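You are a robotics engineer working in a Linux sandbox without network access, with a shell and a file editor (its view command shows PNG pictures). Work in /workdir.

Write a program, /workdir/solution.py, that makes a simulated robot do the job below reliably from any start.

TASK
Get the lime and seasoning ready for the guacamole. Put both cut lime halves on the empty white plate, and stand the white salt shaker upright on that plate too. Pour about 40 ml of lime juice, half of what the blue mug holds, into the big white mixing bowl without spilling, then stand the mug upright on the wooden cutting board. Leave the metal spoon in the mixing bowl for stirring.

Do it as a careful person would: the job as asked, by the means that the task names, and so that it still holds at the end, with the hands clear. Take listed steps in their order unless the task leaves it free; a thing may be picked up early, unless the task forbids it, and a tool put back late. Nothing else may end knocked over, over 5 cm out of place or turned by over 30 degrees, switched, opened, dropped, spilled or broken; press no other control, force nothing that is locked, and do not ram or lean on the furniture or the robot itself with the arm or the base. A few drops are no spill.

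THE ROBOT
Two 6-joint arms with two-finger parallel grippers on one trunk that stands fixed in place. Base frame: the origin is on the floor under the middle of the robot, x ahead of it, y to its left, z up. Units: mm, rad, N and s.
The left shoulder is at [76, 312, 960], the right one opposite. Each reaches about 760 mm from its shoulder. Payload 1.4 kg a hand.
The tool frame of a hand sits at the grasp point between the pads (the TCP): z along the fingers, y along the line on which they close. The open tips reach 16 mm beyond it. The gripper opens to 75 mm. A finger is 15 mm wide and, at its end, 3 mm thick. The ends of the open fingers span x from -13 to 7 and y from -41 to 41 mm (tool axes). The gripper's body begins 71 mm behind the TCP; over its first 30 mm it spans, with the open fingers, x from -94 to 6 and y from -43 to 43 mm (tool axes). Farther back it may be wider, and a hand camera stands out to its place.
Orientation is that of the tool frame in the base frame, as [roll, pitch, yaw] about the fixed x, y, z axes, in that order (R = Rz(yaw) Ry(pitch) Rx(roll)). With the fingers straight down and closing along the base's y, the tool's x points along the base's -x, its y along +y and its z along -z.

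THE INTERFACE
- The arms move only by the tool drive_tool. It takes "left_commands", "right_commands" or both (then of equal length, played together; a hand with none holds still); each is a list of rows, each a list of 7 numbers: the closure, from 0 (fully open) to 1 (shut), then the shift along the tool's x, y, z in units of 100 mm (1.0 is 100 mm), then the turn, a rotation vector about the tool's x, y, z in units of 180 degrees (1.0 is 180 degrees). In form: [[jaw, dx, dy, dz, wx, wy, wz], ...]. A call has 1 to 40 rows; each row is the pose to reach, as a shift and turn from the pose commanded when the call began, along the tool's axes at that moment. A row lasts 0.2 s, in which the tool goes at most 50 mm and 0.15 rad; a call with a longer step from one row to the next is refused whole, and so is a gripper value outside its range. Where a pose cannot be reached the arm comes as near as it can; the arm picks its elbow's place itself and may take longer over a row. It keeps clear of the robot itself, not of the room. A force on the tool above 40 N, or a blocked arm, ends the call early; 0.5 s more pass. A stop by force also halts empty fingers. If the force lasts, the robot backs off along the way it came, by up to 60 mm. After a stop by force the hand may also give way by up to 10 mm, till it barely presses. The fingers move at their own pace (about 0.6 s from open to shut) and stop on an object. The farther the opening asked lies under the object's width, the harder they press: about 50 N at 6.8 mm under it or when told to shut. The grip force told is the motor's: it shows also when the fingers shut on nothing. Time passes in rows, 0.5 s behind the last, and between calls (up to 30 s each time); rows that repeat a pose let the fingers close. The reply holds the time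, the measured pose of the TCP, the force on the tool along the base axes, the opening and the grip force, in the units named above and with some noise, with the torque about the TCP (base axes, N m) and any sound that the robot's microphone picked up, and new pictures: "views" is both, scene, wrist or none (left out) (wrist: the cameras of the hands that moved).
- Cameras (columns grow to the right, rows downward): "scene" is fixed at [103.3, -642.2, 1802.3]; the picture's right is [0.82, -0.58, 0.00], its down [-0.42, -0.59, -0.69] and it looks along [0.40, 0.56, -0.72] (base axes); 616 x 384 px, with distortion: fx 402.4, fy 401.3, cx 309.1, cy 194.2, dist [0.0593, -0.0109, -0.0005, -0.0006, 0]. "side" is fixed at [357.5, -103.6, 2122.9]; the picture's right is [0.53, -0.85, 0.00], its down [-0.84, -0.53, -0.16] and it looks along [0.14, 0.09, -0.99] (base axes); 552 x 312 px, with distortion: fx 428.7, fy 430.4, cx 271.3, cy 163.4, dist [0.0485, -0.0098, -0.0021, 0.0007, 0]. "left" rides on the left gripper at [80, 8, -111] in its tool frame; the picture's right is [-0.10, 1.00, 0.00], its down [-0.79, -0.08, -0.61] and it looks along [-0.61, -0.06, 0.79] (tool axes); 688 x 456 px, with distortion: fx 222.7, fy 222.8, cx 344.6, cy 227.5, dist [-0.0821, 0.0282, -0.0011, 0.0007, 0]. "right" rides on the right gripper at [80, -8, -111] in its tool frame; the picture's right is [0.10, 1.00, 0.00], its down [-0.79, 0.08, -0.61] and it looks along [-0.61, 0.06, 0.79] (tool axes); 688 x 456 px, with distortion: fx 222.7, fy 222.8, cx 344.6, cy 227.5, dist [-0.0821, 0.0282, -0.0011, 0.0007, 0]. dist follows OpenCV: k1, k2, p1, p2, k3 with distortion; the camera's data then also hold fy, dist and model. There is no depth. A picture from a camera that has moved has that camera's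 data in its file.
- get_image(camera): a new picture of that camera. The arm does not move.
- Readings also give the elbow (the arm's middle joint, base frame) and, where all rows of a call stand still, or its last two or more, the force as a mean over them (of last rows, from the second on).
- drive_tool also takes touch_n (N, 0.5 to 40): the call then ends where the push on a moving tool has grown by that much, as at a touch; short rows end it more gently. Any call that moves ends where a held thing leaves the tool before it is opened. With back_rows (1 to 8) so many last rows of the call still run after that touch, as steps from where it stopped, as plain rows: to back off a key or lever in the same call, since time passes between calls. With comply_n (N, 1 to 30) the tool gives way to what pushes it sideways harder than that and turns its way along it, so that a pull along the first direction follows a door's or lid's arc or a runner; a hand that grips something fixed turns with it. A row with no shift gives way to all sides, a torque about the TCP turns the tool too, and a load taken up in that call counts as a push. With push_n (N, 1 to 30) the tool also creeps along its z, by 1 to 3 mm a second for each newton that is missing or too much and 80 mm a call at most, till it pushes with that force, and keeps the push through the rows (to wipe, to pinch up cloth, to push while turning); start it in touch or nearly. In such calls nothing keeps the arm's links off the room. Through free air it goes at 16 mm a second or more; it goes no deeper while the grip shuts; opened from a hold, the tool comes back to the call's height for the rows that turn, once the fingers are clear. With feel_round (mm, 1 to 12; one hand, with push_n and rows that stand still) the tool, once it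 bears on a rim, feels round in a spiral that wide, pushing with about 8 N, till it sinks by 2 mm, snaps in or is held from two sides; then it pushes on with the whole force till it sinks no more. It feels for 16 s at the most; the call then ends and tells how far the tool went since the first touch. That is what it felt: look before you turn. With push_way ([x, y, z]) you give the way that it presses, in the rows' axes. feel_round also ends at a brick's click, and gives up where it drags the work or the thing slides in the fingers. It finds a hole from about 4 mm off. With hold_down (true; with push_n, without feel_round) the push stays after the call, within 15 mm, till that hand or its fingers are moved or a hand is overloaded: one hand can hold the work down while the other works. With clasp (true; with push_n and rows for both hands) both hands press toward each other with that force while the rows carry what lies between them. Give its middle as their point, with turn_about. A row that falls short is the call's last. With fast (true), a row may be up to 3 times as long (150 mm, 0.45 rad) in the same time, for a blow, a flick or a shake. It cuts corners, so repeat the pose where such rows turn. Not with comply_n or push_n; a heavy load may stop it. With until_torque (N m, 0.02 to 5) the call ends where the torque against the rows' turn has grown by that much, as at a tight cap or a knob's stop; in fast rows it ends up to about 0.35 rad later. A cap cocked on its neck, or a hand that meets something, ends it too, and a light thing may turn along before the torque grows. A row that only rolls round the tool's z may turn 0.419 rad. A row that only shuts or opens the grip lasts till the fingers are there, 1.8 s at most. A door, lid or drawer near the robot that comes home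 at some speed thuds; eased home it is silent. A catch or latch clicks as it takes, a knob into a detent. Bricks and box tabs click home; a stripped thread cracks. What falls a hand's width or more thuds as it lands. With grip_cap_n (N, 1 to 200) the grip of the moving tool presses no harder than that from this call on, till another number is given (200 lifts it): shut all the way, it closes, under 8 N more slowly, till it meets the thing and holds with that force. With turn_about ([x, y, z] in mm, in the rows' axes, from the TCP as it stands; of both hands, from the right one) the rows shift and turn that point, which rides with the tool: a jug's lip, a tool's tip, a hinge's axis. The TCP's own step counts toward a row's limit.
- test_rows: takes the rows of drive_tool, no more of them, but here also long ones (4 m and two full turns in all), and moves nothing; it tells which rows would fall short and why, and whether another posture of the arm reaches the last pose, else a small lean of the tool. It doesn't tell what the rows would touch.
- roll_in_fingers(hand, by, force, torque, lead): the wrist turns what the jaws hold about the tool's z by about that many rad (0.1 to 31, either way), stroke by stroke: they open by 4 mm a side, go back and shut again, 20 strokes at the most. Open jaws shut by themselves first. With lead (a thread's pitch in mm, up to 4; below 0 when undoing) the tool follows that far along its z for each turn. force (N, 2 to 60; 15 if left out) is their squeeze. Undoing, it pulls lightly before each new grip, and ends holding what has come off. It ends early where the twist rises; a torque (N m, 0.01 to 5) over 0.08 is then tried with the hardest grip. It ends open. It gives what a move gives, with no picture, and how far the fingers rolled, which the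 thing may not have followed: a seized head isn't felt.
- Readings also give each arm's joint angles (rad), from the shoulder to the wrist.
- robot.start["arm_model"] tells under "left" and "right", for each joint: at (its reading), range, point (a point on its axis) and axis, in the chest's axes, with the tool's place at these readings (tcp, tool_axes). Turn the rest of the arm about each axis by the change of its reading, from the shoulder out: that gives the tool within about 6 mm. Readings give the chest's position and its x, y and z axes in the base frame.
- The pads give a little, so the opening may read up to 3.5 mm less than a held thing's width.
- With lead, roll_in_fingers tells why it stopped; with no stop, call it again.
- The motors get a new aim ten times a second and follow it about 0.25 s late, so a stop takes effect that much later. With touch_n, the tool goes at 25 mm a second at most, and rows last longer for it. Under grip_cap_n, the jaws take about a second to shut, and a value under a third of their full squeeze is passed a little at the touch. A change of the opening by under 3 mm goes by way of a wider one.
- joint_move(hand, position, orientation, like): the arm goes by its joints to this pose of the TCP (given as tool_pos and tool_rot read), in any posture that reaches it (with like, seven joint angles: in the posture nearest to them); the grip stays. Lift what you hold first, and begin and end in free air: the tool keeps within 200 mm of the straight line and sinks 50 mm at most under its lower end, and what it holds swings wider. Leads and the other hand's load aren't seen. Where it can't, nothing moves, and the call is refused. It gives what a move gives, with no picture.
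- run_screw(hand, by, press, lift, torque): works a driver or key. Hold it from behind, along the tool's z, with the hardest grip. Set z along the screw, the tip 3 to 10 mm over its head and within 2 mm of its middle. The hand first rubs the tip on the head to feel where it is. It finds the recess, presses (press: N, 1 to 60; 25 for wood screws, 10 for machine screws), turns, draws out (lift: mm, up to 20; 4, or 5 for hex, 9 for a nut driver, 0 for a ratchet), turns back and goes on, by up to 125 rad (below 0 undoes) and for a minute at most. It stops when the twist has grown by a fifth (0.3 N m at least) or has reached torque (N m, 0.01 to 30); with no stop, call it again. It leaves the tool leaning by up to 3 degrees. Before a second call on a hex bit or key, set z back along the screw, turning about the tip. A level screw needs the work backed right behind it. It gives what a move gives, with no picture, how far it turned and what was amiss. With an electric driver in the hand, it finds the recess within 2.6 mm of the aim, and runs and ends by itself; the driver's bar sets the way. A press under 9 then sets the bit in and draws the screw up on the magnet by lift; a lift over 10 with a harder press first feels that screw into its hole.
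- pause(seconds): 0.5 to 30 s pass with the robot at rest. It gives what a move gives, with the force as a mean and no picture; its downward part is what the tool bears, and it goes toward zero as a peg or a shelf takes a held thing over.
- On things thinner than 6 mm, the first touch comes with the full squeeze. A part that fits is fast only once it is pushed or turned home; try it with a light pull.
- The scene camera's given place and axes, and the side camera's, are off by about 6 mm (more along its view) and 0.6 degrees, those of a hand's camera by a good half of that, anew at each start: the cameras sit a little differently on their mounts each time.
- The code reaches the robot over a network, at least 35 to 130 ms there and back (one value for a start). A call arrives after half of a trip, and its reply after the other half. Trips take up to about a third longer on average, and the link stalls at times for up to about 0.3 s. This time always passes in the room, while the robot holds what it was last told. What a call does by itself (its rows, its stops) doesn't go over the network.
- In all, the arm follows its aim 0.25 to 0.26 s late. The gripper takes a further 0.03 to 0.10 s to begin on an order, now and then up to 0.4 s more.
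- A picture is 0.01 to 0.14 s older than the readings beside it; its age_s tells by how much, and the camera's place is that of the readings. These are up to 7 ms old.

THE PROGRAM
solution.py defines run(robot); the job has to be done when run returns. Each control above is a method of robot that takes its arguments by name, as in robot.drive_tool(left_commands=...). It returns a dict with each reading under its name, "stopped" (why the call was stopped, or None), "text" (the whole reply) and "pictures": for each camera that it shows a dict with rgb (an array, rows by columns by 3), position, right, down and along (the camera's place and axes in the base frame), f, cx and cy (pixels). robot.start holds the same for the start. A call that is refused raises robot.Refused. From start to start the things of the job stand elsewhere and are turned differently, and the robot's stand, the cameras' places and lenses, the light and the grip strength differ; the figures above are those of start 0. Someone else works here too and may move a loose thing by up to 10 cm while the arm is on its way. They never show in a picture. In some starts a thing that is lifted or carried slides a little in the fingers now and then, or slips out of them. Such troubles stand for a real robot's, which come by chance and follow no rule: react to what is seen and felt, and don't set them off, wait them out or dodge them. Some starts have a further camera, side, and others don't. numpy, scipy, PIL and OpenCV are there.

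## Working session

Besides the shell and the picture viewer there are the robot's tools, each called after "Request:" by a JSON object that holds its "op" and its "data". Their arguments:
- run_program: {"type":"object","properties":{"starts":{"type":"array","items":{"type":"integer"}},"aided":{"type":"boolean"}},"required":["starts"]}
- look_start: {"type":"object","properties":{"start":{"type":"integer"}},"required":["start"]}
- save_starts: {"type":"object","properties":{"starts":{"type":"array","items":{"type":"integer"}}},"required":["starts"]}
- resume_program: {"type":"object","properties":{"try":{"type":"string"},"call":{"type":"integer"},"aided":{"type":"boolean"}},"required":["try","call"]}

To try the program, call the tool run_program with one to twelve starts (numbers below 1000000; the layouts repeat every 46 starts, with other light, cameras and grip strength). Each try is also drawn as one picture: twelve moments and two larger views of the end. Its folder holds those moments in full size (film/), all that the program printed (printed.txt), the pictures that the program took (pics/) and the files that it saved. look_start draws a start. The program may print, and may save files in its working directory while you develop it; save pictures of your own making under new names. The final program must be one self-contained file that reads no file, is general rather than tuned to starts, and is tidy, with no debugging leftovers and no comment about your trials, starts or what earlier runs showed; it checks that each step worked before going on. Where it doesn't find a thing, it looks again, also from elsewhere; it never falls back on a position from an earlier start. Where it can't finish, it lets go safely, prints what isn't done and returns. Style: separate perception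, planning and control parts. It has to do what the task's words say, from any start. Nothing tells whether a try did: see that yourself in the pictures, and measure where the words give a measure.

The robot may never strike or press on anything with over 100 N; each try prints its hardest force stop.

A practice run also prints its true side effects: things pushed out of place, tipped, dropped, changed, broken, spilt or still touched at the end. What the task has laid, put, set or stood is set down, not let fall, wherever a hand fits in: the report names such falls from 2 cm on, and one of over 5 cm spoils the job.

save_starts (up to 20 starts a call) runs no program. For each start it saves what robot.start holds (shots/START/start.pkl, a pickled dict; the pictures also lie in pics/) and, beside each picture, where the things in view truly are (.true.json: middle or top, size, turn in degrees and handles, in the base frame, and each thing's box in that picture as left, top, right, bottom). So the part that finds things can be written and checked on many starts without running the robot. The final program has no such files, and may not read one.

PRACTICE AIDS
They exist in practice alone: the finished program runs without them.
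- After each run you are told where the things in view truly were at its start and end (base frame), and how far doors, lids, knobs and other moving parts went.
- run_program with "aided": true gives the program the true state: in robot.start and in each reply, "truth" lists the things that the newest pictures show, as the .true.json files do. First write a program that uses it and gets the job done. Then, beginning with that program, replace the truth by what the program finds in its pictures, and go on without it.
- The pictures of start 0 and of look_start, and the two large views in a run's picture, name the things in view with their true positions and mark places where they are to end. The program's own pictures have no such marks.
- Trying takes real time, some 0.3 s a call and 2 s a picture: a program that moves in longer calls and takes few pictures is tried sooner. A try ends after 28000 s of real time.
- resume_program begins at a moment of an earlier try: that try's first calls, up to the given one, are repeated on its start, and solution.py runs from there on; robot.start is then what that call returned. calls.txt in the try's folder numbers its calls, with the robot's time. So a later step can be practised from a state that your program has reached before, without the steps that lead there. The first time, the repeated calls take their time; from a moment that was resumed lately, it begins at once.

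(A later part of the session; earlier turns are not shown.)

Request:
{"op": "run_program", "data": {"starts": [276,277,278,279,296,308]}}

```text
start 276: the program ran to its end; ended at 384 s after 216 calls; force stops 0; side effects: none; picture: runs/029_start276/film.png
truly, at the start (base frame, mm): lime half middle [618.0, -184.0, 948.0], turned -180.0 degrees; side plate top [637.0, -434.0, 921.0], turned -87.0 degrees; lime half middle [554.0, -178.0, 948.0], turned -140.0 degrees; salt shaker middle [752.0, -193.0, 980.0], turned -82.0 degrees; mug middle [480.0, -12.0, 982.0], turned 75.0 degrees; mixing bowl middle [710.0, -10.0, 983.0], turned 180.0 degrees; cutting board top [624.0, -40.0, 935.0], turned 180.0 degrees; spoon middle [612.0, 166.0, 944.0], turned 176.0 degrees; red onion middle [430.0, 600.0, 948.0], turned 180.0 degrees; dishwasher start button middle [412.0, 10.0, 825.0], slid to -0.0 (shut 0.0, open 2.0); side plate middle [637.0, -434.0, 925.0], turned -87.0 degrees; cilantro bunch middle [429.0, 747.0, 953.0], turned 180.0 degrees; dishwasher power button middle [412.0, 70.0, 825.0], slid to -0.0 (shut 0.0, open 2.0); dishwasher door middle [443.0, -178.0, 524.0], turned to -0.0 degrees (shut 0.0, open 88.0); cutlery drawer middle [517.0, 565.0, 752.0], slid to 0.0 (shut 0.0, open 360.0); cutting board middle [624.0, -40.0, 925.0], turned -179.0 degrees
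truly, at the end (base frame, mm): lime half middle [641.0, -471.0, 935.0], turned 142.0 degrees; side plate top [637.0, -434.0, 921.0], turned -87.0 degrees; lime half middle [603.0, -422.0, 935.0], turned -176.0 degrees; salt shaker middle [658.0, -413.0, 967.0], turned -130.0 degrees; mug middle [509.0, -171.0, 982.0], turned 156.0 degrees; mixing bowl middle [710.0, -10.0, 983.0], turned 180.0 degrees; cutting board top [624.0, -40.0, 935.0], turned -180.0 degrees; spoon middle [650.0, -58.0, 1009.0], turned 46.0 degrees; red onion middle [430.0, 600.0, 948.0], turned 180.0 degrees; side plate middle [637.0, -434.0, 925.0], turned -87.0 degrees
truly, parts that move: dishwasher start button slides from 0 (shut) to 2 (open) mm: -0 at the start, -0 to -0 on the way, -0 at the end; dishwasher power button slides from 0 (shut) to 2 (open) mm: -0 at the start, -0 to -0 on the way, -0 at the end; dishwasher door turns from 0 (shut) to 88 (open) degrees: -0 at the start, -0 to -0 on the way, -0 at the end; cutlery drawer slides from 0 (shut) to 360 (open) mm: 0 at the start, 0 to 0 on the way, 0 at the end; kettle switch turns from 0 (shut) to 14 (open) degrees: 0 at the start, 0 to 0 on the way, 0 at the end; kettle lid turns from 0 (shut) to 82 (open) degrees: -0 at the start, -0 to -0 on the way, -0 at the end; tea box lid turns from 0 (shut) to 100 (open) degrees: -0 at the start, -0 to -0 on the way, -0 at the end
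All is done.

start 277: the program ran to its end; ended at 344 s after 189 calls; force stops 0; side effects: none; picture: runs/029_start277/film.png
truly, at the start (base frame, mm): lime half middle [618.0, -84.0, 948.0], turned -180.0 degrees; side plate top [612.0, -315.0, 921.0], turned 0.0 degrees; lime half middle [554.0, -78.0, 948.0], turned -140.0 degrees; salt shaker middle [729.0, -73.0, 980.0], turned 83.0 degrees; mug middle [519.0, 41.0, 982.0], turned 6.0 degrees; mixing bowl middle [710.0, 90.0, 983.0], turned 180.0 degrees; cutting board top [624.0, 60.0, 935.0], turned 180.0 degrees; spoon middle [513.0, 215.0, 944.0], turned -63.0 degrees; side plate middle [612.0, -315.0, 925.0], turned 0.0 degrees; red onion middle [430.0, 700.0, 948.0], turned 180.0 degrees; dishwasher power button middle [412.0, 170.0, 825.0], slid to -0.0 (shut 0.0, open 2.0); dishwasher start button middle [412.0, 110.0, 825.0], slid to -0.0 (shut 0.0, open 2.0); dishwasher door middle [443.0, -78.0, 524.0], turned to -0.0 degrees (shut 0.0, open 88.0); cutlery drawer middle [517.0, 665.0, 752.0], slid to 0.0 (shut 0.0, open 360.0)
truly, at the end (base frame, mm): lime half middle [612.0, -272.0, 935.0], turned -180.0 degrees; side plate top [612.0, -315.0, 921.0], turned 0.0 degrees; lime half middle [578.0, -315.0, 935.0], turned -163.0 degrees; salt shaker middle [642.0, -327.0, 967.0], turned 91.0 degrees; mug middle [513.0, -66.0, 982.0], turned 134.0 degrees; mixing bowl middle [710.0, 90.0, 983.0], turned 180.0 degrees; cutting board top [624.0, 60.0, 935.0], turned -180.0 degrees; spoon middle [659.0, 150.0, 1009.0], turned -54.0 degrees; red onion middle [430.0, 700.0, 948.0], turned 180.0 degrees; dishwasher power button middle [412.0, 170.0, 825.0], slid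 to -0.0 (shut 0.0, open 2.0); side plate middle [612.0, -315.0, 925.0], turned 0.0 degrees; dishwasher start button middle [412.0, 110.0, 825.0], slid to -0.0 (shut 0.0, open 2.0)
truly, parts that move: dishwasher power button slides from 0 (shut) to 2 (open) mm: -0 at the start, -0 to -0 on the way, -0 at the end; dishwasher start button slides from 0 (shut) to 2 (open) mm: -0 at the start, -0 to -0 on the way, -0 at the end; dishwasher door turns from 0 (shut) to 88 (open) degrees: -0 at the start, -0 to -0 on the way, -0 at the end; cutlery drawer slides from 0 (shut) to 360 (open) mm: 0 at the start, 0 to 0 on the way, 0 at the end; kettle switch turns from 0 (shut) to 14 (open) degrees: 0 at the start, 0 to 0 on the way, 0 at the end; kettle lid turns from 0 (shut) to 82 (open) degrees: -0 at the start, -0 to -0 on the way, -0 at the end; tea box lid turns from 0 (shut) to 100 (open) degrees: -0 at the start, -0 to -0 on the way, -0 at the end
All is done.

start 278: the program ran to its end; ended at 375 s after 206 calls; force stops 0; side effects: none; picture: runs/029_start278/film.png
truly, at the start (base frame, mm): lime half middle [618.0, -184.0, 948.0], turned -180.0 degrees; side plate top [639.0, -423.0, 921.0], turned -177.0 degrees; lime half middle [554.0, -178.0, 948.0], turned -140.0 degrees; salt shaker middle [763.0, -191.0, 980.0], turned -93.0 degrees; mug middle [482.0, 20.0, 982.0], turned 86.0 degrees; mixing bowl middle [710.0, -10.0, 983.0], turned 180.0 degrees; cutting board top [624.0, -40.0, 935.0], turned 180.0 degrees; spoon middle [573.0, 190.0, 944.0], turned 4.0 degrees; red onion middle [430.0, 600.0, 948.0], turned 180.0 degrees; dishwasher start button middle [412.0, 10.0, 825.0], slid to -0.0 (shut 0.0, open 2.0);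 side plate middle [639.0, -423.0, 925.0], turned -177.0 degrees; cilantro bunch middle [429.0, 747.0, 953.0], turned 180.0 degrees; dishwasher power button middle [412.0, 70.0, 825.0], slid to -0.0 (shut 0.0, open 2.0); dishwasher door middle [443.0, -178.0, 524.0], turned to -0.0 degrees (shut 0.0, open 88.0); cutlery drawer middle [517.0, 565.0, 752.0], slid to 0.0 (shut 0.0, open 360.0); cutting board middle [624.0, -40.0, 925.0], turned -179.0 degrees
truly, at the end (base frame, mm): lime half middle [654.0, -453.0, 935.0], turned 120.0 degrees; side plate top [639.0, -423.0, 921.0], turned -177.0 degrees; lime half middle [609.0, -409.0, 935.0], turned -177.0 degrees; salt shaker middle [658.0, -400.0, 967.0], turned -115.0 degrees; mug middle [515.0, -165.0, 982.0], turned 133.0 degrees; mixing bowl middle [710.0, -10.0, 983.0], turned -180.0 degrees; cutting board top [624.0, -40.0, 935.0], turned -180.0 degrees; spoon middle [636.0, 6.0, 1008.0], turned -7.0 degrees; red onion middle [430.0, 600.0, 948.0], turned 180.0 degrees; side plate middle [639.0, -423.0, 925.0], turned -177.0 degrees
truly, parts that move: dishwasher start button slides from 0 (shut) to 2 (open) mm: -0 at the start, -0 to -0 on the way, -0 at the end; dishwasher power button slides from 0 (shut) to 2 (open) mm: -0 at the start, -0 to -0 on the way, -0 at the end; dishwasher door turns from 0 (shut) to 88 (open) degrees: -0 at the start, -0 to -0 on the way, -0 at the end; cutlery drawer slides from 0 (shut) to 360 (open) mm: 0 at the start, 0 to 0 on the way, 0 at the end; kettle switch turns from 0 (shut) to 14 (open) degrees: 0 at the start, 0 to 0 on the way, 0 at the end; kettle lid turns from 0 (shut) to 82 (open) degrees: -0 at the start, -0 to -0 on the way, -0 at the end; tea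 box lid turns from 0 (shut) to 100 (open) degrees: -0 at the start, -0 to -0 on the way, -0 at the end
All is done.

start 279: the program ran to its end; ended at 389 s after 207 calls; force stops 0; side effects: none; picture: runs/029_start279/film.png
truly, at the start (base frame, mm): lime half middle [618.0, -184.0, 948.0], turned -180.0 degrees; side plate top [638.0, -461.0, 921.0], turned 166.0 degrees; lime half middle [554.0, -178.0, 948.0], turned -140.0 degrees; salt shaker middle [779.0, -247.0, 980.0], turned 169.0 degrees; mug middle [485.0, -2.0, 982.0], turned 108.0 degrees; mixing bowl middle [710.0, -10.0, 983.0], turned 180.0 degrees; cutting board top [624.0, -40.0, 935.0], turned 180.0 degrees; spoon middle [604.0, 183.0, 944.0], turned -179.0 degrees; red onion middle [430.0, 600.0, 948.0], turned 180.0 degrees; dishwasher start button middle [412.0, 10.0, 825.0], slid to -0.0 (shut 0.0, open 2.0); cilantro bunch middle [429.0, 747.0, 953.0], turned 180.0 degrees; side plate middle [638.0, -461.0, 925.0], turned 166.0 degrees; dishwasher power button middle [412.0, 70.0, 825.0], slid to -0.0 (shut 0.0, open 2.0); dishwasher door middle [443.0, -178.0, 524.0], turned to -0.0 degrees (shut 0.0, open 88.0); cutlery drawer middle [517.0, 565.0, 752.0], slid to 0.0 (shut 0.0, open 360.0); cutting board middle [624.0, -40.0, 925.0], turned -179.0 degrees
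truly, at the end (base frame, mm): lime half middle [667.0, -449.0, 935.0], turned 172.0 degrees; side plate top [638.0, -461.0, 921.0], turned 166.0 degrees; lime half middle [606.0, -448.0, 935.0], turned -178.0 degrees; salt shaker middle [640.0, -490.0, 967.0], turned 147.0 degrees; mug middle [485.0, -107.0, 982.0], turned 135.0 degrees; mixing bowl middle [710.0, -10.0, 983.0], turned -180.0 degrees; cutting board top [624.0, -40.0, 935.0], turned -180.0 degrees; spoon middle [669.0, -78.0, 1010.0], turned 61.0 degrees; red onion middle [430.0, 600.0, 948.0], turned 180.0 degrees; side plate middle [638.0, -461.0, 925.0], turned 166.0 degrees
truly, parts that move: dishwasher start button slides from 0 (shut) to 2 (open) mm: -0 at the start, -0 to -0 on the way, -0 at the end; dishwasher power button slides from 0 (shut) to 2 (open) mm: -0 at the start, -0 to -0 on the way, -0 at the end; dishwasher door turns from 0 (shut) to 88 (open) degrees: -0 at the start, -0 to -0 on the way, -0 at the end; cutlery drawer slides from 0 (shut) to 360 (open) mm: 0 at the start, 0 to 0 on the way, 0 at the end; kettle switch turns from 0 (shut) to 14 (open) degrees: 0 at the start, 0 to 0 on the way, 0 at the end; tea box lid turns from 0 (shut) to 100 (open) degrees: -0 at the start, -0 to -0 on the way, -0 at the end; kettle lid turns from 0 (shut) to 82 (open) degrees: -0 at the start, -0 to -0 on the way, -0 at the end
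Trouble: the left arm was stopped: stopped in row 8 (left hand): the held thing left the tool; the commanded pose is now the measured one
All is done.

start 296: the program ran to its end; ended at 458 s after 255 calls; force stops 0; side effects: none; picture: runs/029_start296/film.png
truly, at the start (base frame, mm): lime half middle [668.0, -234.0, 948.0], turned -180.0 degrees; side plate top [661.0, -490.0, 921.0], turned 1.0 degrees; lime half middle [604.0, -228.0, 948.0], turned -140.0 degrees; salt shaker middle [752.0, -228.0, 980.0], turned -5.0 degrees; mug middle [567.0, -54.0, 982.0], turned 117.0 degrees; mixing bowl middle [760.0, -60.0, 983.0], turned 180.0 degrees; cutting board top [674.0, -90.0, 935.0], turned 180.0 degrees; spoon middle [660.0, 115.0, 944.0], turned -168.0 degrees; red onion middle [480.0, 550.0, 948.0], turned 180.0 degrees; dishwasher start button middle [462.0, -40.0, 825.0], slid to -0.0 (shut 0.0, open 2.0); cutlery drawer middle [567.0, 515.0, 752.0], slid to 0.0 (shut 0.0, open 360.0); dishwasher power button middle [462.0, 20.0, 825.0], slid to -0.0 (shut 0.0, open 2.0); cilantro bunch middle [479.0, 697.0, 953.0], turned 180.0 degrees; side plate middle [661.0, -490.0, 925.0], turned 1.0 degrees; dishwasher door middle [493.0, -228.0, 524.0], turned to -0.0 degrees (shut 0.0, open 88.0); cutting board middle [674.0, -90.0, 925.0], turned -179.0 degrees
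truly, at the end (base frame, mm): lime half middle [658.0, -524.0, 935.0], turned 150.0 degrees; side plate top [661.0, -490.0, 921.0], turned 1.0 degrees; lime half middle [624.0, -478.0, 935.0], turned -170.0 degrees; salt shaker middle [688.0, -478.0, 967.0], turned -47.0 degrees; mug middle [559.0, -289.0, 982.0], turned -171.0 degrees; mixing bowl middle [760.0, -60.0, 983.0], turned 180.0 degrees; cutting board top [674.0, -90.0, 935.0], turned 180.0 degrees; spoon middle [711.0, -110.0, 1005.0], turned 51.0 degrees; red onion middle [480.0, 550.0, 948.0], turned 180.0 degrees; cilantro bunch middle [479.0, 697.0, 953.0], turned 180.0 degrees
truly, parts that move: dishwasher start button slides from 0 (shut) to 2 (open) mm: -0 at the start, -0 to -0 on the way, -0 at the end; cutlery drawer slides from 0 (shut) to 360 (open) mm: 0 at the start, 0 to 0 on the way, 0 at the end; dishwasher power button slides from 0 (shut) to 2 (open) mm: -0 at the start, -0 to -0 on the way, -0 at the end; dishwasher door turns from 0 (shut) to 88 (open) degrees: -0 at the start, -0 to -0 on the way, -0 at the end; kettle switch turns from 0 (shut) to 14 (open) degrees: 0 at the start, 0 to 0 on the way, 0 at the end; kettle lid turns from 0 (shut) to 82 (open) degrees: -0 at the start, -0 to -0 on the way, -0 at the end; tea box lid turns from 0 (shut) to 100 (open) degrees: -0 at the start, -0 to -0 on the way, -0 at the end
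Trouble: the right arm was stopped: stopped in row 9 (right hand): the held thing left the tool; the commanded pose is now the measured one
All is done.

start 308: the program ran to its end; ended at 212 s after 133 calls; force stops 0; side effects: salt shaker tipped; picture: runs/029_start308/film.png
truly, at the start (base frame, mm): lime half middle [668.0, -134.0, 948.0], turned -180.0 degrees; side plate top [692.0, -383.0, 921.0], turned -12.0 degrees; lime half middle [604.0, -128.0, 948.0], turned -140.0 degrees; salt shaker middle [669.0, -211.0, 980.0], turned -102.0 degrees; mug middle [583.0, 46.0, 982.0], turned -106.0 degrees; mixing bowl middle [760.0, 40.0, 983.0], turned 180.0 degrees; cutting board top [674.0, 10.0, 935.0], turned 180.0 degrees; spoon middle [671.0, 212.0, 944.0], turned 168.0 degrees; dishwasher power button middle [462.0, 120.0, 825.0], slid to -0.0 (shut 0.0, open 2.0); red onion middle [480.0, 650.0, 948.0], turned 180.0 degrees; dishwasher start button middle [462.0, 60.0, 825.0], slid to -0.0 (shut 0.0, open 2.0); cutlery drawer middle [567.0, 615.0, 752.0], slid to 0.0 (shut 0.0, open 360.0); side plate middle [692.0, -383.0, 925.0], turned -12.0 degrees; dishwasher door middle [493.0, -128.0, 524.0], turned to -0.0 degrees (shut 0.0, open 88.0); fork middle [715.0, 405.0, 926.0], turned -3.0 degrees
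truly, at the end (base frame, mm): lime half middle [675.0, -424.0, 935.0], turned 165.0 degrees; side plate top [692.0, -383.0, 921.0], turned -12.0 degrees; lime half middle [656.0, -365.0, 935.0], turned -160.0 degrees; salt shaker middle [689.0, -279.0, 955.0], turned -165.0 degrees; mug middle [583.0, 46.0, 982.0], turned -106.0 degrees; mixing bowl middle [760.0, 40.0, 983.0], turned 180.0 degrees; cutting board top [674.0, 10.0, 935.0], turned -180.0 degrees; spoon middle [671.0, 212.0, 944.0], turned 168.0 degrees; red onion middle [480.0, 650.0, 948.0], turned 180.0 degrees
truly, parts that move: dishwasher power button slides from 0 (shut) to 2 (open) mm: -0 at the start, -0 to -0 on the way, -0 at the end; dishwasher start button slides from 0 (shut) to 2 (open) mm: -0 at the start, -0 to -0 on the way, -0 at the end; cutlery drawer slides from 0 (shut) to 360 (open) mm: 0 at the start, 0 to 0 on the way, 0 at the end; dishwasher door turns from 0 (shut) to 88 (open) degrees: -0 at the start, -0 to -0 on the way, -0 at the end
Trouble: the salt isn't where it was
Trouble: the fingers shut to 0 mm on the salt
Trouble: the fingers shut to 0 mm on the salt
Trouble: the fingers shut to 0 mm on the salt
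Trouble: the fingers shut to 0 mm on the salt
Giving up: too many tries have failed
Not done: the salt on the plate; half of the juice in the bowl; the mug on the board; the spoon in the bowl
```

```bash
cd /workdir; for s in 276 277 278 279 296 308; do echo == $s; grep -E '^(PLAN|##|RECOVER)|SPOONLINE|JUICE|!!|WAIT' runs/029_start$s/log.txt | cut -c1-90 | tr '\n' ';' ; echo; done; cat dev/v.sh
```

```text
== 276
PLAN first lime right cost 0.55 ;PLAN second lime right cost 1.37 ;PLAN salt right cost 0.67 ;PLAN mug right cost 1.12 stop;PLAN mug left cost 1.17 ;   JUICE 68 fit 0.82 scene;   WAIT tilt 75.67 [] [];   JUICE 42 fit 0.89 scene;PLAN spoon left cost 1.27 stop;PLAN spoon right cost 1.08 ;   SPOONLINE 0.50;## All is done.;
== 277
PLAN first lime right cost 0.55 ;PLAN second lime right cost 1.32 ;PLAN salt right cost 0.51 ;PLAN mug left cost 1.58 stop;PLAN mug left cost 0.82 ;   JUICE 61 fit 0.61 scene;   WAIT tilt 75.82 [] [];   JUICE 37 fit 0.73 scene;PLAN spoon left cost 0.80 ;   SPOONLINE 0.36;## All is done.;
== 278
PLAN first lime right cost 0.55 ;PLAN second lime right cost 1.38 ;PLAN salt right cost 0.95 ;PLAN mug right cost 1.29 stop;PLAN mug left cost 1.28 ;   JUICE 68 fit 0.85 scene;   WAIT tilt 75.80 [] [];   JUICE 36 fit 0.86 scene;PLAN spoon left cost 0.86 ;   SPOONLINE 0.48;## All is done.;
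== 279
PLAN first lime right cost 0.55 ;PLAN second lime right cost 1.39 ;PLAN salt right cost 0.99 ;PLAN mug left cost 1.31 ;   JUICE 79 fit 0.89 scene;   WAIT tilt 75.46 [] [];   JUICE 44 fit 0.82 scene;PLAN spoon left cost 1.52 stop;    !! stopped in row 8 (left hand): the held thing left the tool; the commanded pose is n;## Trouble: the left arm was stopped: stopped in row 8 (left hand): the held thing left th;RECOVER cpu 69;PLAN spoon left cost 1.76 stop;PLAN spoon right cost 0.90 ;   SPOONLINE 0.36;## All is done.;
== 296
PLAN first lime right cost 0.55 ;PLAN second lime right cost 1.61 ;PLAN salt right cost 0.54 ;    !! stopped in row 9 (right hand): the held thing left the tool; the commanded pose is ;## Trouble: the right arm was stopped: stopped in row 9 (right hand): the held thing left ;RECOVER cpu 32;PLAN salt right cost 0.48 ;PLAN mug left cost 1.90 stop;PLAN mug right cost 1.51 ;   JUICE 80 fit 0.82 scene;   WAIT tilt 75.54 [] [];   JUICE 52 fit 0.71 scene;   WAIT tilt 77.52 [] [];PLAN spoon left cost 1.81 stop;PLAN spoon right cost 1.01 ;PLAN spoon right cost 0.97 ;   SPOONLINE 0.29;## All is done.;
== 308
PLAN second lime right cost 0.59 ;PLAN first lime right cost 2.48 ;PLAN salt right cost 0.36 ;## Trouble: the salt isn't where it was;RECOVER cpu 38;PLAN salt right cost 0.34 ;## Trouble: the fingers shut to 0 mm on the salt;RECOVER cpu 47;PLAN salt right cost 0.34 ;## Trouble: the fingers shut to 0 mm on the salt;RECOVER cpu 54;PLAN salt right cost 0.34 ;## Trouble: the fingers shut to 0 mm on the salt;RECOVER cpu 62;PLAN salt right cost 0.34 ;## Trouble: the fingers shut to 0 mm on the salt;## Giving up: too many tries have failed;## Not done: the salt on the plate; half of the juice in the bowl; the mug on the board; t;
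#!/bin/bash
# v.sh log from-pattern lines
awk "/$2/,0" $1 | grep -v -E 'settled|see .* side' | sed -E 's/dtool \[[^]]*\] \[[^]]*\]//; s/(boa|pla|bow):[0-9.\/]* ?//g; s/ +/ /g' | cut -c1-120 | head -${3:-60}
```

View /workdir/runs/029_start308/film.png

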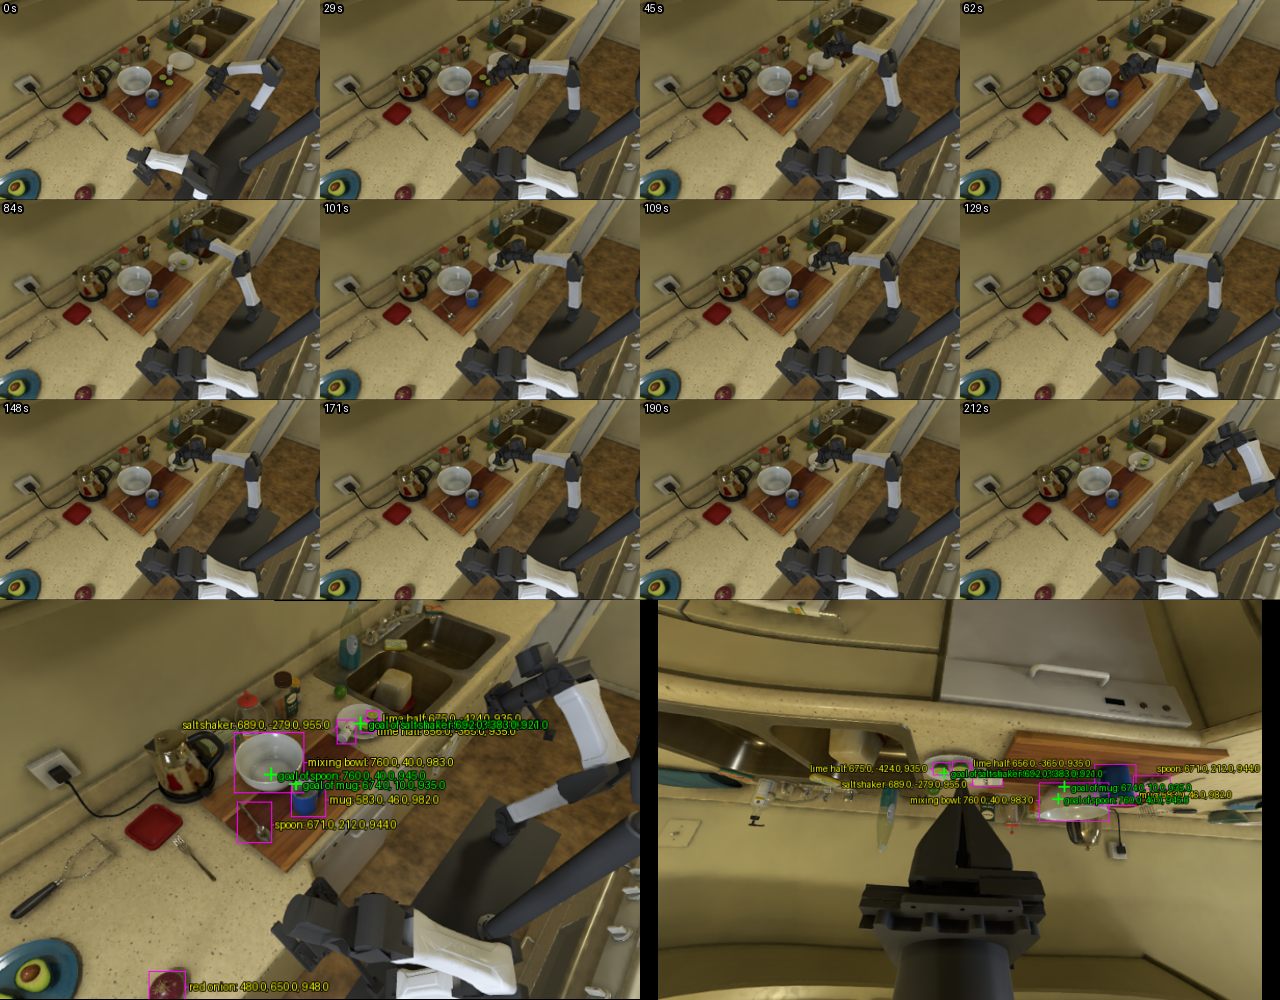

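```bash
cd /workdir; dev/v.sh runs/029_start308/log.txt 'world board' 75; ls runs/029_start308/film
```

```text
 world board [677.4 9.3 914.9] yaw 1 tilt 0
 world bowl [763. 39.3 935. ] yaw 0 tilt 0
 world mug [592.2 62.4 935. ] yaw -106 tilt 0
 world plate [ 695.4 -383. 915.1] yaw 0 tilt 0
 world first lime [ 672.2 -134.6 935. ] yaw 0 tilt 0
 world second lime [ 608.3 -128.5 935. ] yaw 0 tilt 0
 world salt [ 672.4 -211.3 935. ] yaw 0 tilt 0
 world spoon [614.2 223.7 935. ] yaw 168 tilt 0
 arm left [-0.1 -0. -0. -0.9 -0.4 0.2 -0.8 1.1 -0. -0.1 -0.1 0. ] mount [-1.1 0.2 1.6]
 arm right [-0.3 -0.2 -0.1 -2.7 0.7 2.2 -5.9 -1. -1.9 0.1 -0.2 -0.1] mount [-0.7 -1.1 -5.2]
PLAN second lime right cost 0.59 
PARK left cpu 17
 call 9 t=24.8 r rows 2 at [ 272.2 -388.4 1153.9] p38 lead [-0.5 0.6 0.6] F [-0.2, 0.9, -2.5] w 75.1 g 0.0 
 call 10 t=28.6 r rows 16 at [ 572.5 -132.6 1013.4] p50 lead [ 4.1 1.8 -1.4] F [-3.9, -1.8, -0.6] w 75.1 g 0.1 
 see 11 right mug:0.63/1.00 fir:0.57/1.00 sec:0.75/0.97 sal:0.79/0.91 spo:0.12/0.00
 see 12 scene mug:0.74/0.92 fir:0.92/0.92 sal:0.35/1.00 spo:1.00/0.97
 call 13 t=31.8 r rows 6 at [ 596.2 -131.5 976.7] p50 lead [ 4.6 -0.5 -1.3] F [-6.2, -1.3, -1.0] w 75.1 g 0.1 
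 see 14 right mug:0.62/0.95 fir:0.51/0.87 sec:0.73/0.96 sal:0.58/0.98 spo:0.08/0.00
 call 15 t=34.2 r rows 5 at [ 608.7 -130.5 956.1] p50 lead [ 4.1 -0.4 -1.6] F [-10.0, -3.0, -2.0] w 75.1 g 0.2 
TAKE second lime right cpu 19
 call 16 t=37.1 r rows 3 at [ 612.5 -129.8 959. ] p51 lead [ 0.2 -1.2 -4.3] F [-4.7, -1.9, -0.3] w 47.0 g 12.2 {'grip_ca
 call 17 t=39.3 r rows 8 at [ 600.3 -131.7 1017.4] p50 lead [-0.6 1.3 14.4] F [0.7, 0.2, -2.2] w 47.0 g 11.3 
 see 18 right mug:0.64/1.00 fir:1.00/0.96 sec:0.64/0.62 sal:1.00/1.00 spo:0.08/0.40
 held second lime foot [ 597.1 -133.5 992.2] tilt 4.0 moved [ 0.8 -0.1 1. ] [ 0.5 3.2 -0.6]
SET_DOWN second lime plate cpu 20
 call 19 t=44.8 r rows 19 at [ 650. -384.1 1004.3] p53 lead [ 1.5 -0.1 10.9] F [6.7, -0.3, 0.6] w 47.0 g 10.6 
 see 20 right fir:0.32/1.00 sec:0.67/1.00 sal:0.81/0.77
 held second lime foot [ 648.4 -381.4 981.5] tilt 1.2 moved [-0.7 -0.6 0.6] [ 1.4 3.3 -1.7]
 see 21 scene mug:0.74/0.95 fir:1.00/0.92 sal:0.75/1.00 spo:1.00/0.97
 held second lime foot [ 648.4 -381.3 981.5] tilt 1.2 moved [-0.7 -0.6 0.6] [ 1.4 3.3 -1.7]
 call 22 t=48.2 r rows 7 at [ 661.1 -369.9 970.5] p55 lead [ 2.3 1.6 -5. ] F [-5.2, 0.9, 0.5] w 47.0 g 11.2 
 call 23 t=49.4 r rows 3 at [ 660.8 -371.1 967. ] p55 lead [ 2. -1. -7.4] F [-0.8, 0.5, 1.6] w 47.0 g 10.8 
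 see 24 right sec:0.65/1.00 sal:0.74/0.57
 held second lime foot [ 660.4 -370.9 944.5] tilt 2.9 moved [-1.3 -0.7 1.9] [ 1.7 1. -2.2]
 call 25 t=51.8 r rows 7 at [ 666. -371.6 944.3] p52 lead [ 2.1 -1. -4.7] F [-4.0, 0.7, -0.3] w 47.0 g 10.8 
 call 26 t=52.9 r rows 3 at [ 665.9 -371.7 944.5] p52 lead [ 0.6 -1.2 -2.4] F [-0.9, 0.7, -0.5] w 47.0 g 10.0 
LET_GO second lime cpu 22
 call 27 t=54.1 r rows 2 at [ 665.5 -371.8 944.4] p52 lead [ 1. -1.2 -2.4] F [-5.3, 0.4, -0.9] w 61.8 g 0.0 
 call 28 t=56.4 r rows 8 at [ 631. -363.8 992.6] p51 lead [-2. 0.9 6.9] F [-4.2, 0.1, -3.7] w 61.8 g 0.0 
 see 29 right fir:0.36/1.00 sec:1.00/1.00 sal:1.00/0.93
PLAN first lime right cost 2.48 
PARK left cpu 24
 call 30 t=58.7 r rows 2 at [ 631.5 -365.7 993.6] p51 lead [-1.3 0.8 6.2] F [6.0, -0.4, 0.9] w 74.0 g 0.1 
 call 31 t=62.0 r rows 13 at [ 636.8 -130.3 1013.7] p53 lead [ 1.3 -0.9 -5.2] F [-5.9, -1.5, -2.6] w 74.0 g 0.1 
 see 32 right mug:0.21/0.88 fir:1.00/1.00 sec:1.00/1.00 sal:0.81/0.96 spo:0.08/1.00
 see 33 scene mug:0.74/0.95 spo:1.00/0.97
 call 34 t=65.0 r rows 6 at [ 657.2 -133.8 976.2] p53 lead [ 4.4 0.2 -4. ] F [-6.4, -2.2, -1.6] w 74.0 g 0.0 
 see 35 right fir:1.00/0.89 sec:0.79/0.81 sal:0.59/0.92 spo:0.09/0.67
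 call 36 t=67.0 r rows 5 at [ 675. -134.4 955.4] p53 lead [ 1.5 -1.3 -3.9] F [-9.9, -3.8, -2.5] w 74.0 g 0.1 
 call 37 t=68.3 r rows 4 at [ 671. -135.3 949.6] p52 lead [-1.4 -1.6 5.9] F [1.5, 1.3, -0.3] w 74.0 g 0.0 
 call 38 t=69.7 r rows 4 at [ 672. -137.8 957.7] p53 lead [ 1.9 -1.6 11.1] F [-0.5, 0.4, -1.0] w 74.0 g 0.1 
 call 39 t=71.0 r rows 4 at [ 671.7 -133.6 957.8] p53 lead [0.5 1.3 5. ] F [4.5, 0.9, 1.1] w 74.0 g 0.0 
TAKE first lime right cpu 25
 call 40 t=73.8 r rows 3 at [ 672.3 -133.1 958.8] p53 lead [-0.2 0.7 4.1] F [2.9, 1.5, -0.8] w 47.8 g 9.5 {'grip_cap_n':
 call 41 t=75.8 r rows 7 at [ 656.4 -131.9 999.7] p51 lead [ 2.4 1.9 21.9] F [7.6, 1.7, -0.9] w 47.8 g 9.5 
 call 42 t=78.1 r rows 9 at [ 653.9 -133.8 1013.9] p52 lead [ 1.9 0.5 13. ] F [4.2, 1.4, -1.0] w 47.8 g 9.3 
 see 43 right fir:0.66/1.00 sec:0.94/1.00 sal:0.96/0.90 spo:0.10/0.57
 held first lime foot [ 650.1 -136.4 988. ] tilt 1.5 moved [0.4 2.2 0. ] [ 0.2 -0.7 -0.2]
SET_DOWN first lime plate cpu 26
 call 44 t=83.9 r rows 21 at [ 669.5 -418.8 1012.4] p53 lead [ 1.8 -1.8 -2.8] F [-6.8, 1.8, -2.5] w 47.8 g 9.7 
 see 45 right fir:0.66/0.82 sec:1.00/1.00
 held first lime foot [ 671.4 -417.8 989.9] tilt 2.4 moved [-0.9 2.6 0.8] [-0.1 -2.7 0.2]
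 see 46 scene mug:0.74/0.95 sec:1.00/0.83 sal:0.75/0.07 spo:1.00/0.97
 held first lime foot [ 671.4 -417.7 989.9] tilt 2.4 moved [-0.9 2.6 0.8] [-0.1 -2.7 0.2]
 search salt [ 687.6 -257. 915. ] yaw 0 merit 0.88
 see 45 right fir:0.69/0.84 sec:1.00/1.00 sal:0.46/0.38
 held first lime foot [ 672. -417.6 989.8] tilt 2.6 moved [-1.2 2.8 1.1] [-0.2 -2.7 0.4]
 see 46 scene mug:0.74/0.95 sec:1.00/0.83 sal:0.58/0.45 spo:1.00/0.97
 held first lime foot [ 671.7 -417.7 989.9] tilt 2.6 moved [-1.2 2.8 1.1] [-0.2 -2.7 0.4]
 held first lime foot [ 671.8 -417.6 989.9] tilt 2.6 moved [-1.2 2.8 1.1] [-0.2 -2.7 0.4]
 call 48 t=89.5 r rows 7 at [ 675.9 -422.5 961.8] p50 lead [ 1.8 -3.1 -6. ] F [-1.3, 1.0, 1.6] w 47.8 g 9.8 
 see 49 right fir:0.69/0.89 sec:1.00/1.00 sal:0.39/0.32
 held first lime foot [ 676.5 -422.9 938.9] tilt 1.3 moved [-0.7 3.1 1.7] [-0.4 -1.6 0.6]
 call 50 t=91.7 r rows 6 at [ 681.7 -424.6 947.8] p52 lead [ 0.6 -2.2 -1.5] F [5.3, -0.2, 2.2] w 47.8 g 10.4 
 call 51 t=92.8 r rows 3 at [ 680.1 -425.2 944.8] p52 lead [ 0.6 -2.5 5.3] F [0.5, 1.1, -1.1] w 47.8 g 9.5 
00_0s.png
01_29s.png
02_45s.png
03_62s.png
04_84s.png
05_101s.png
06_109s.png
07_129s.png
08_148s.png
09_171s.png
10_190s.png
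11_212s.png
```

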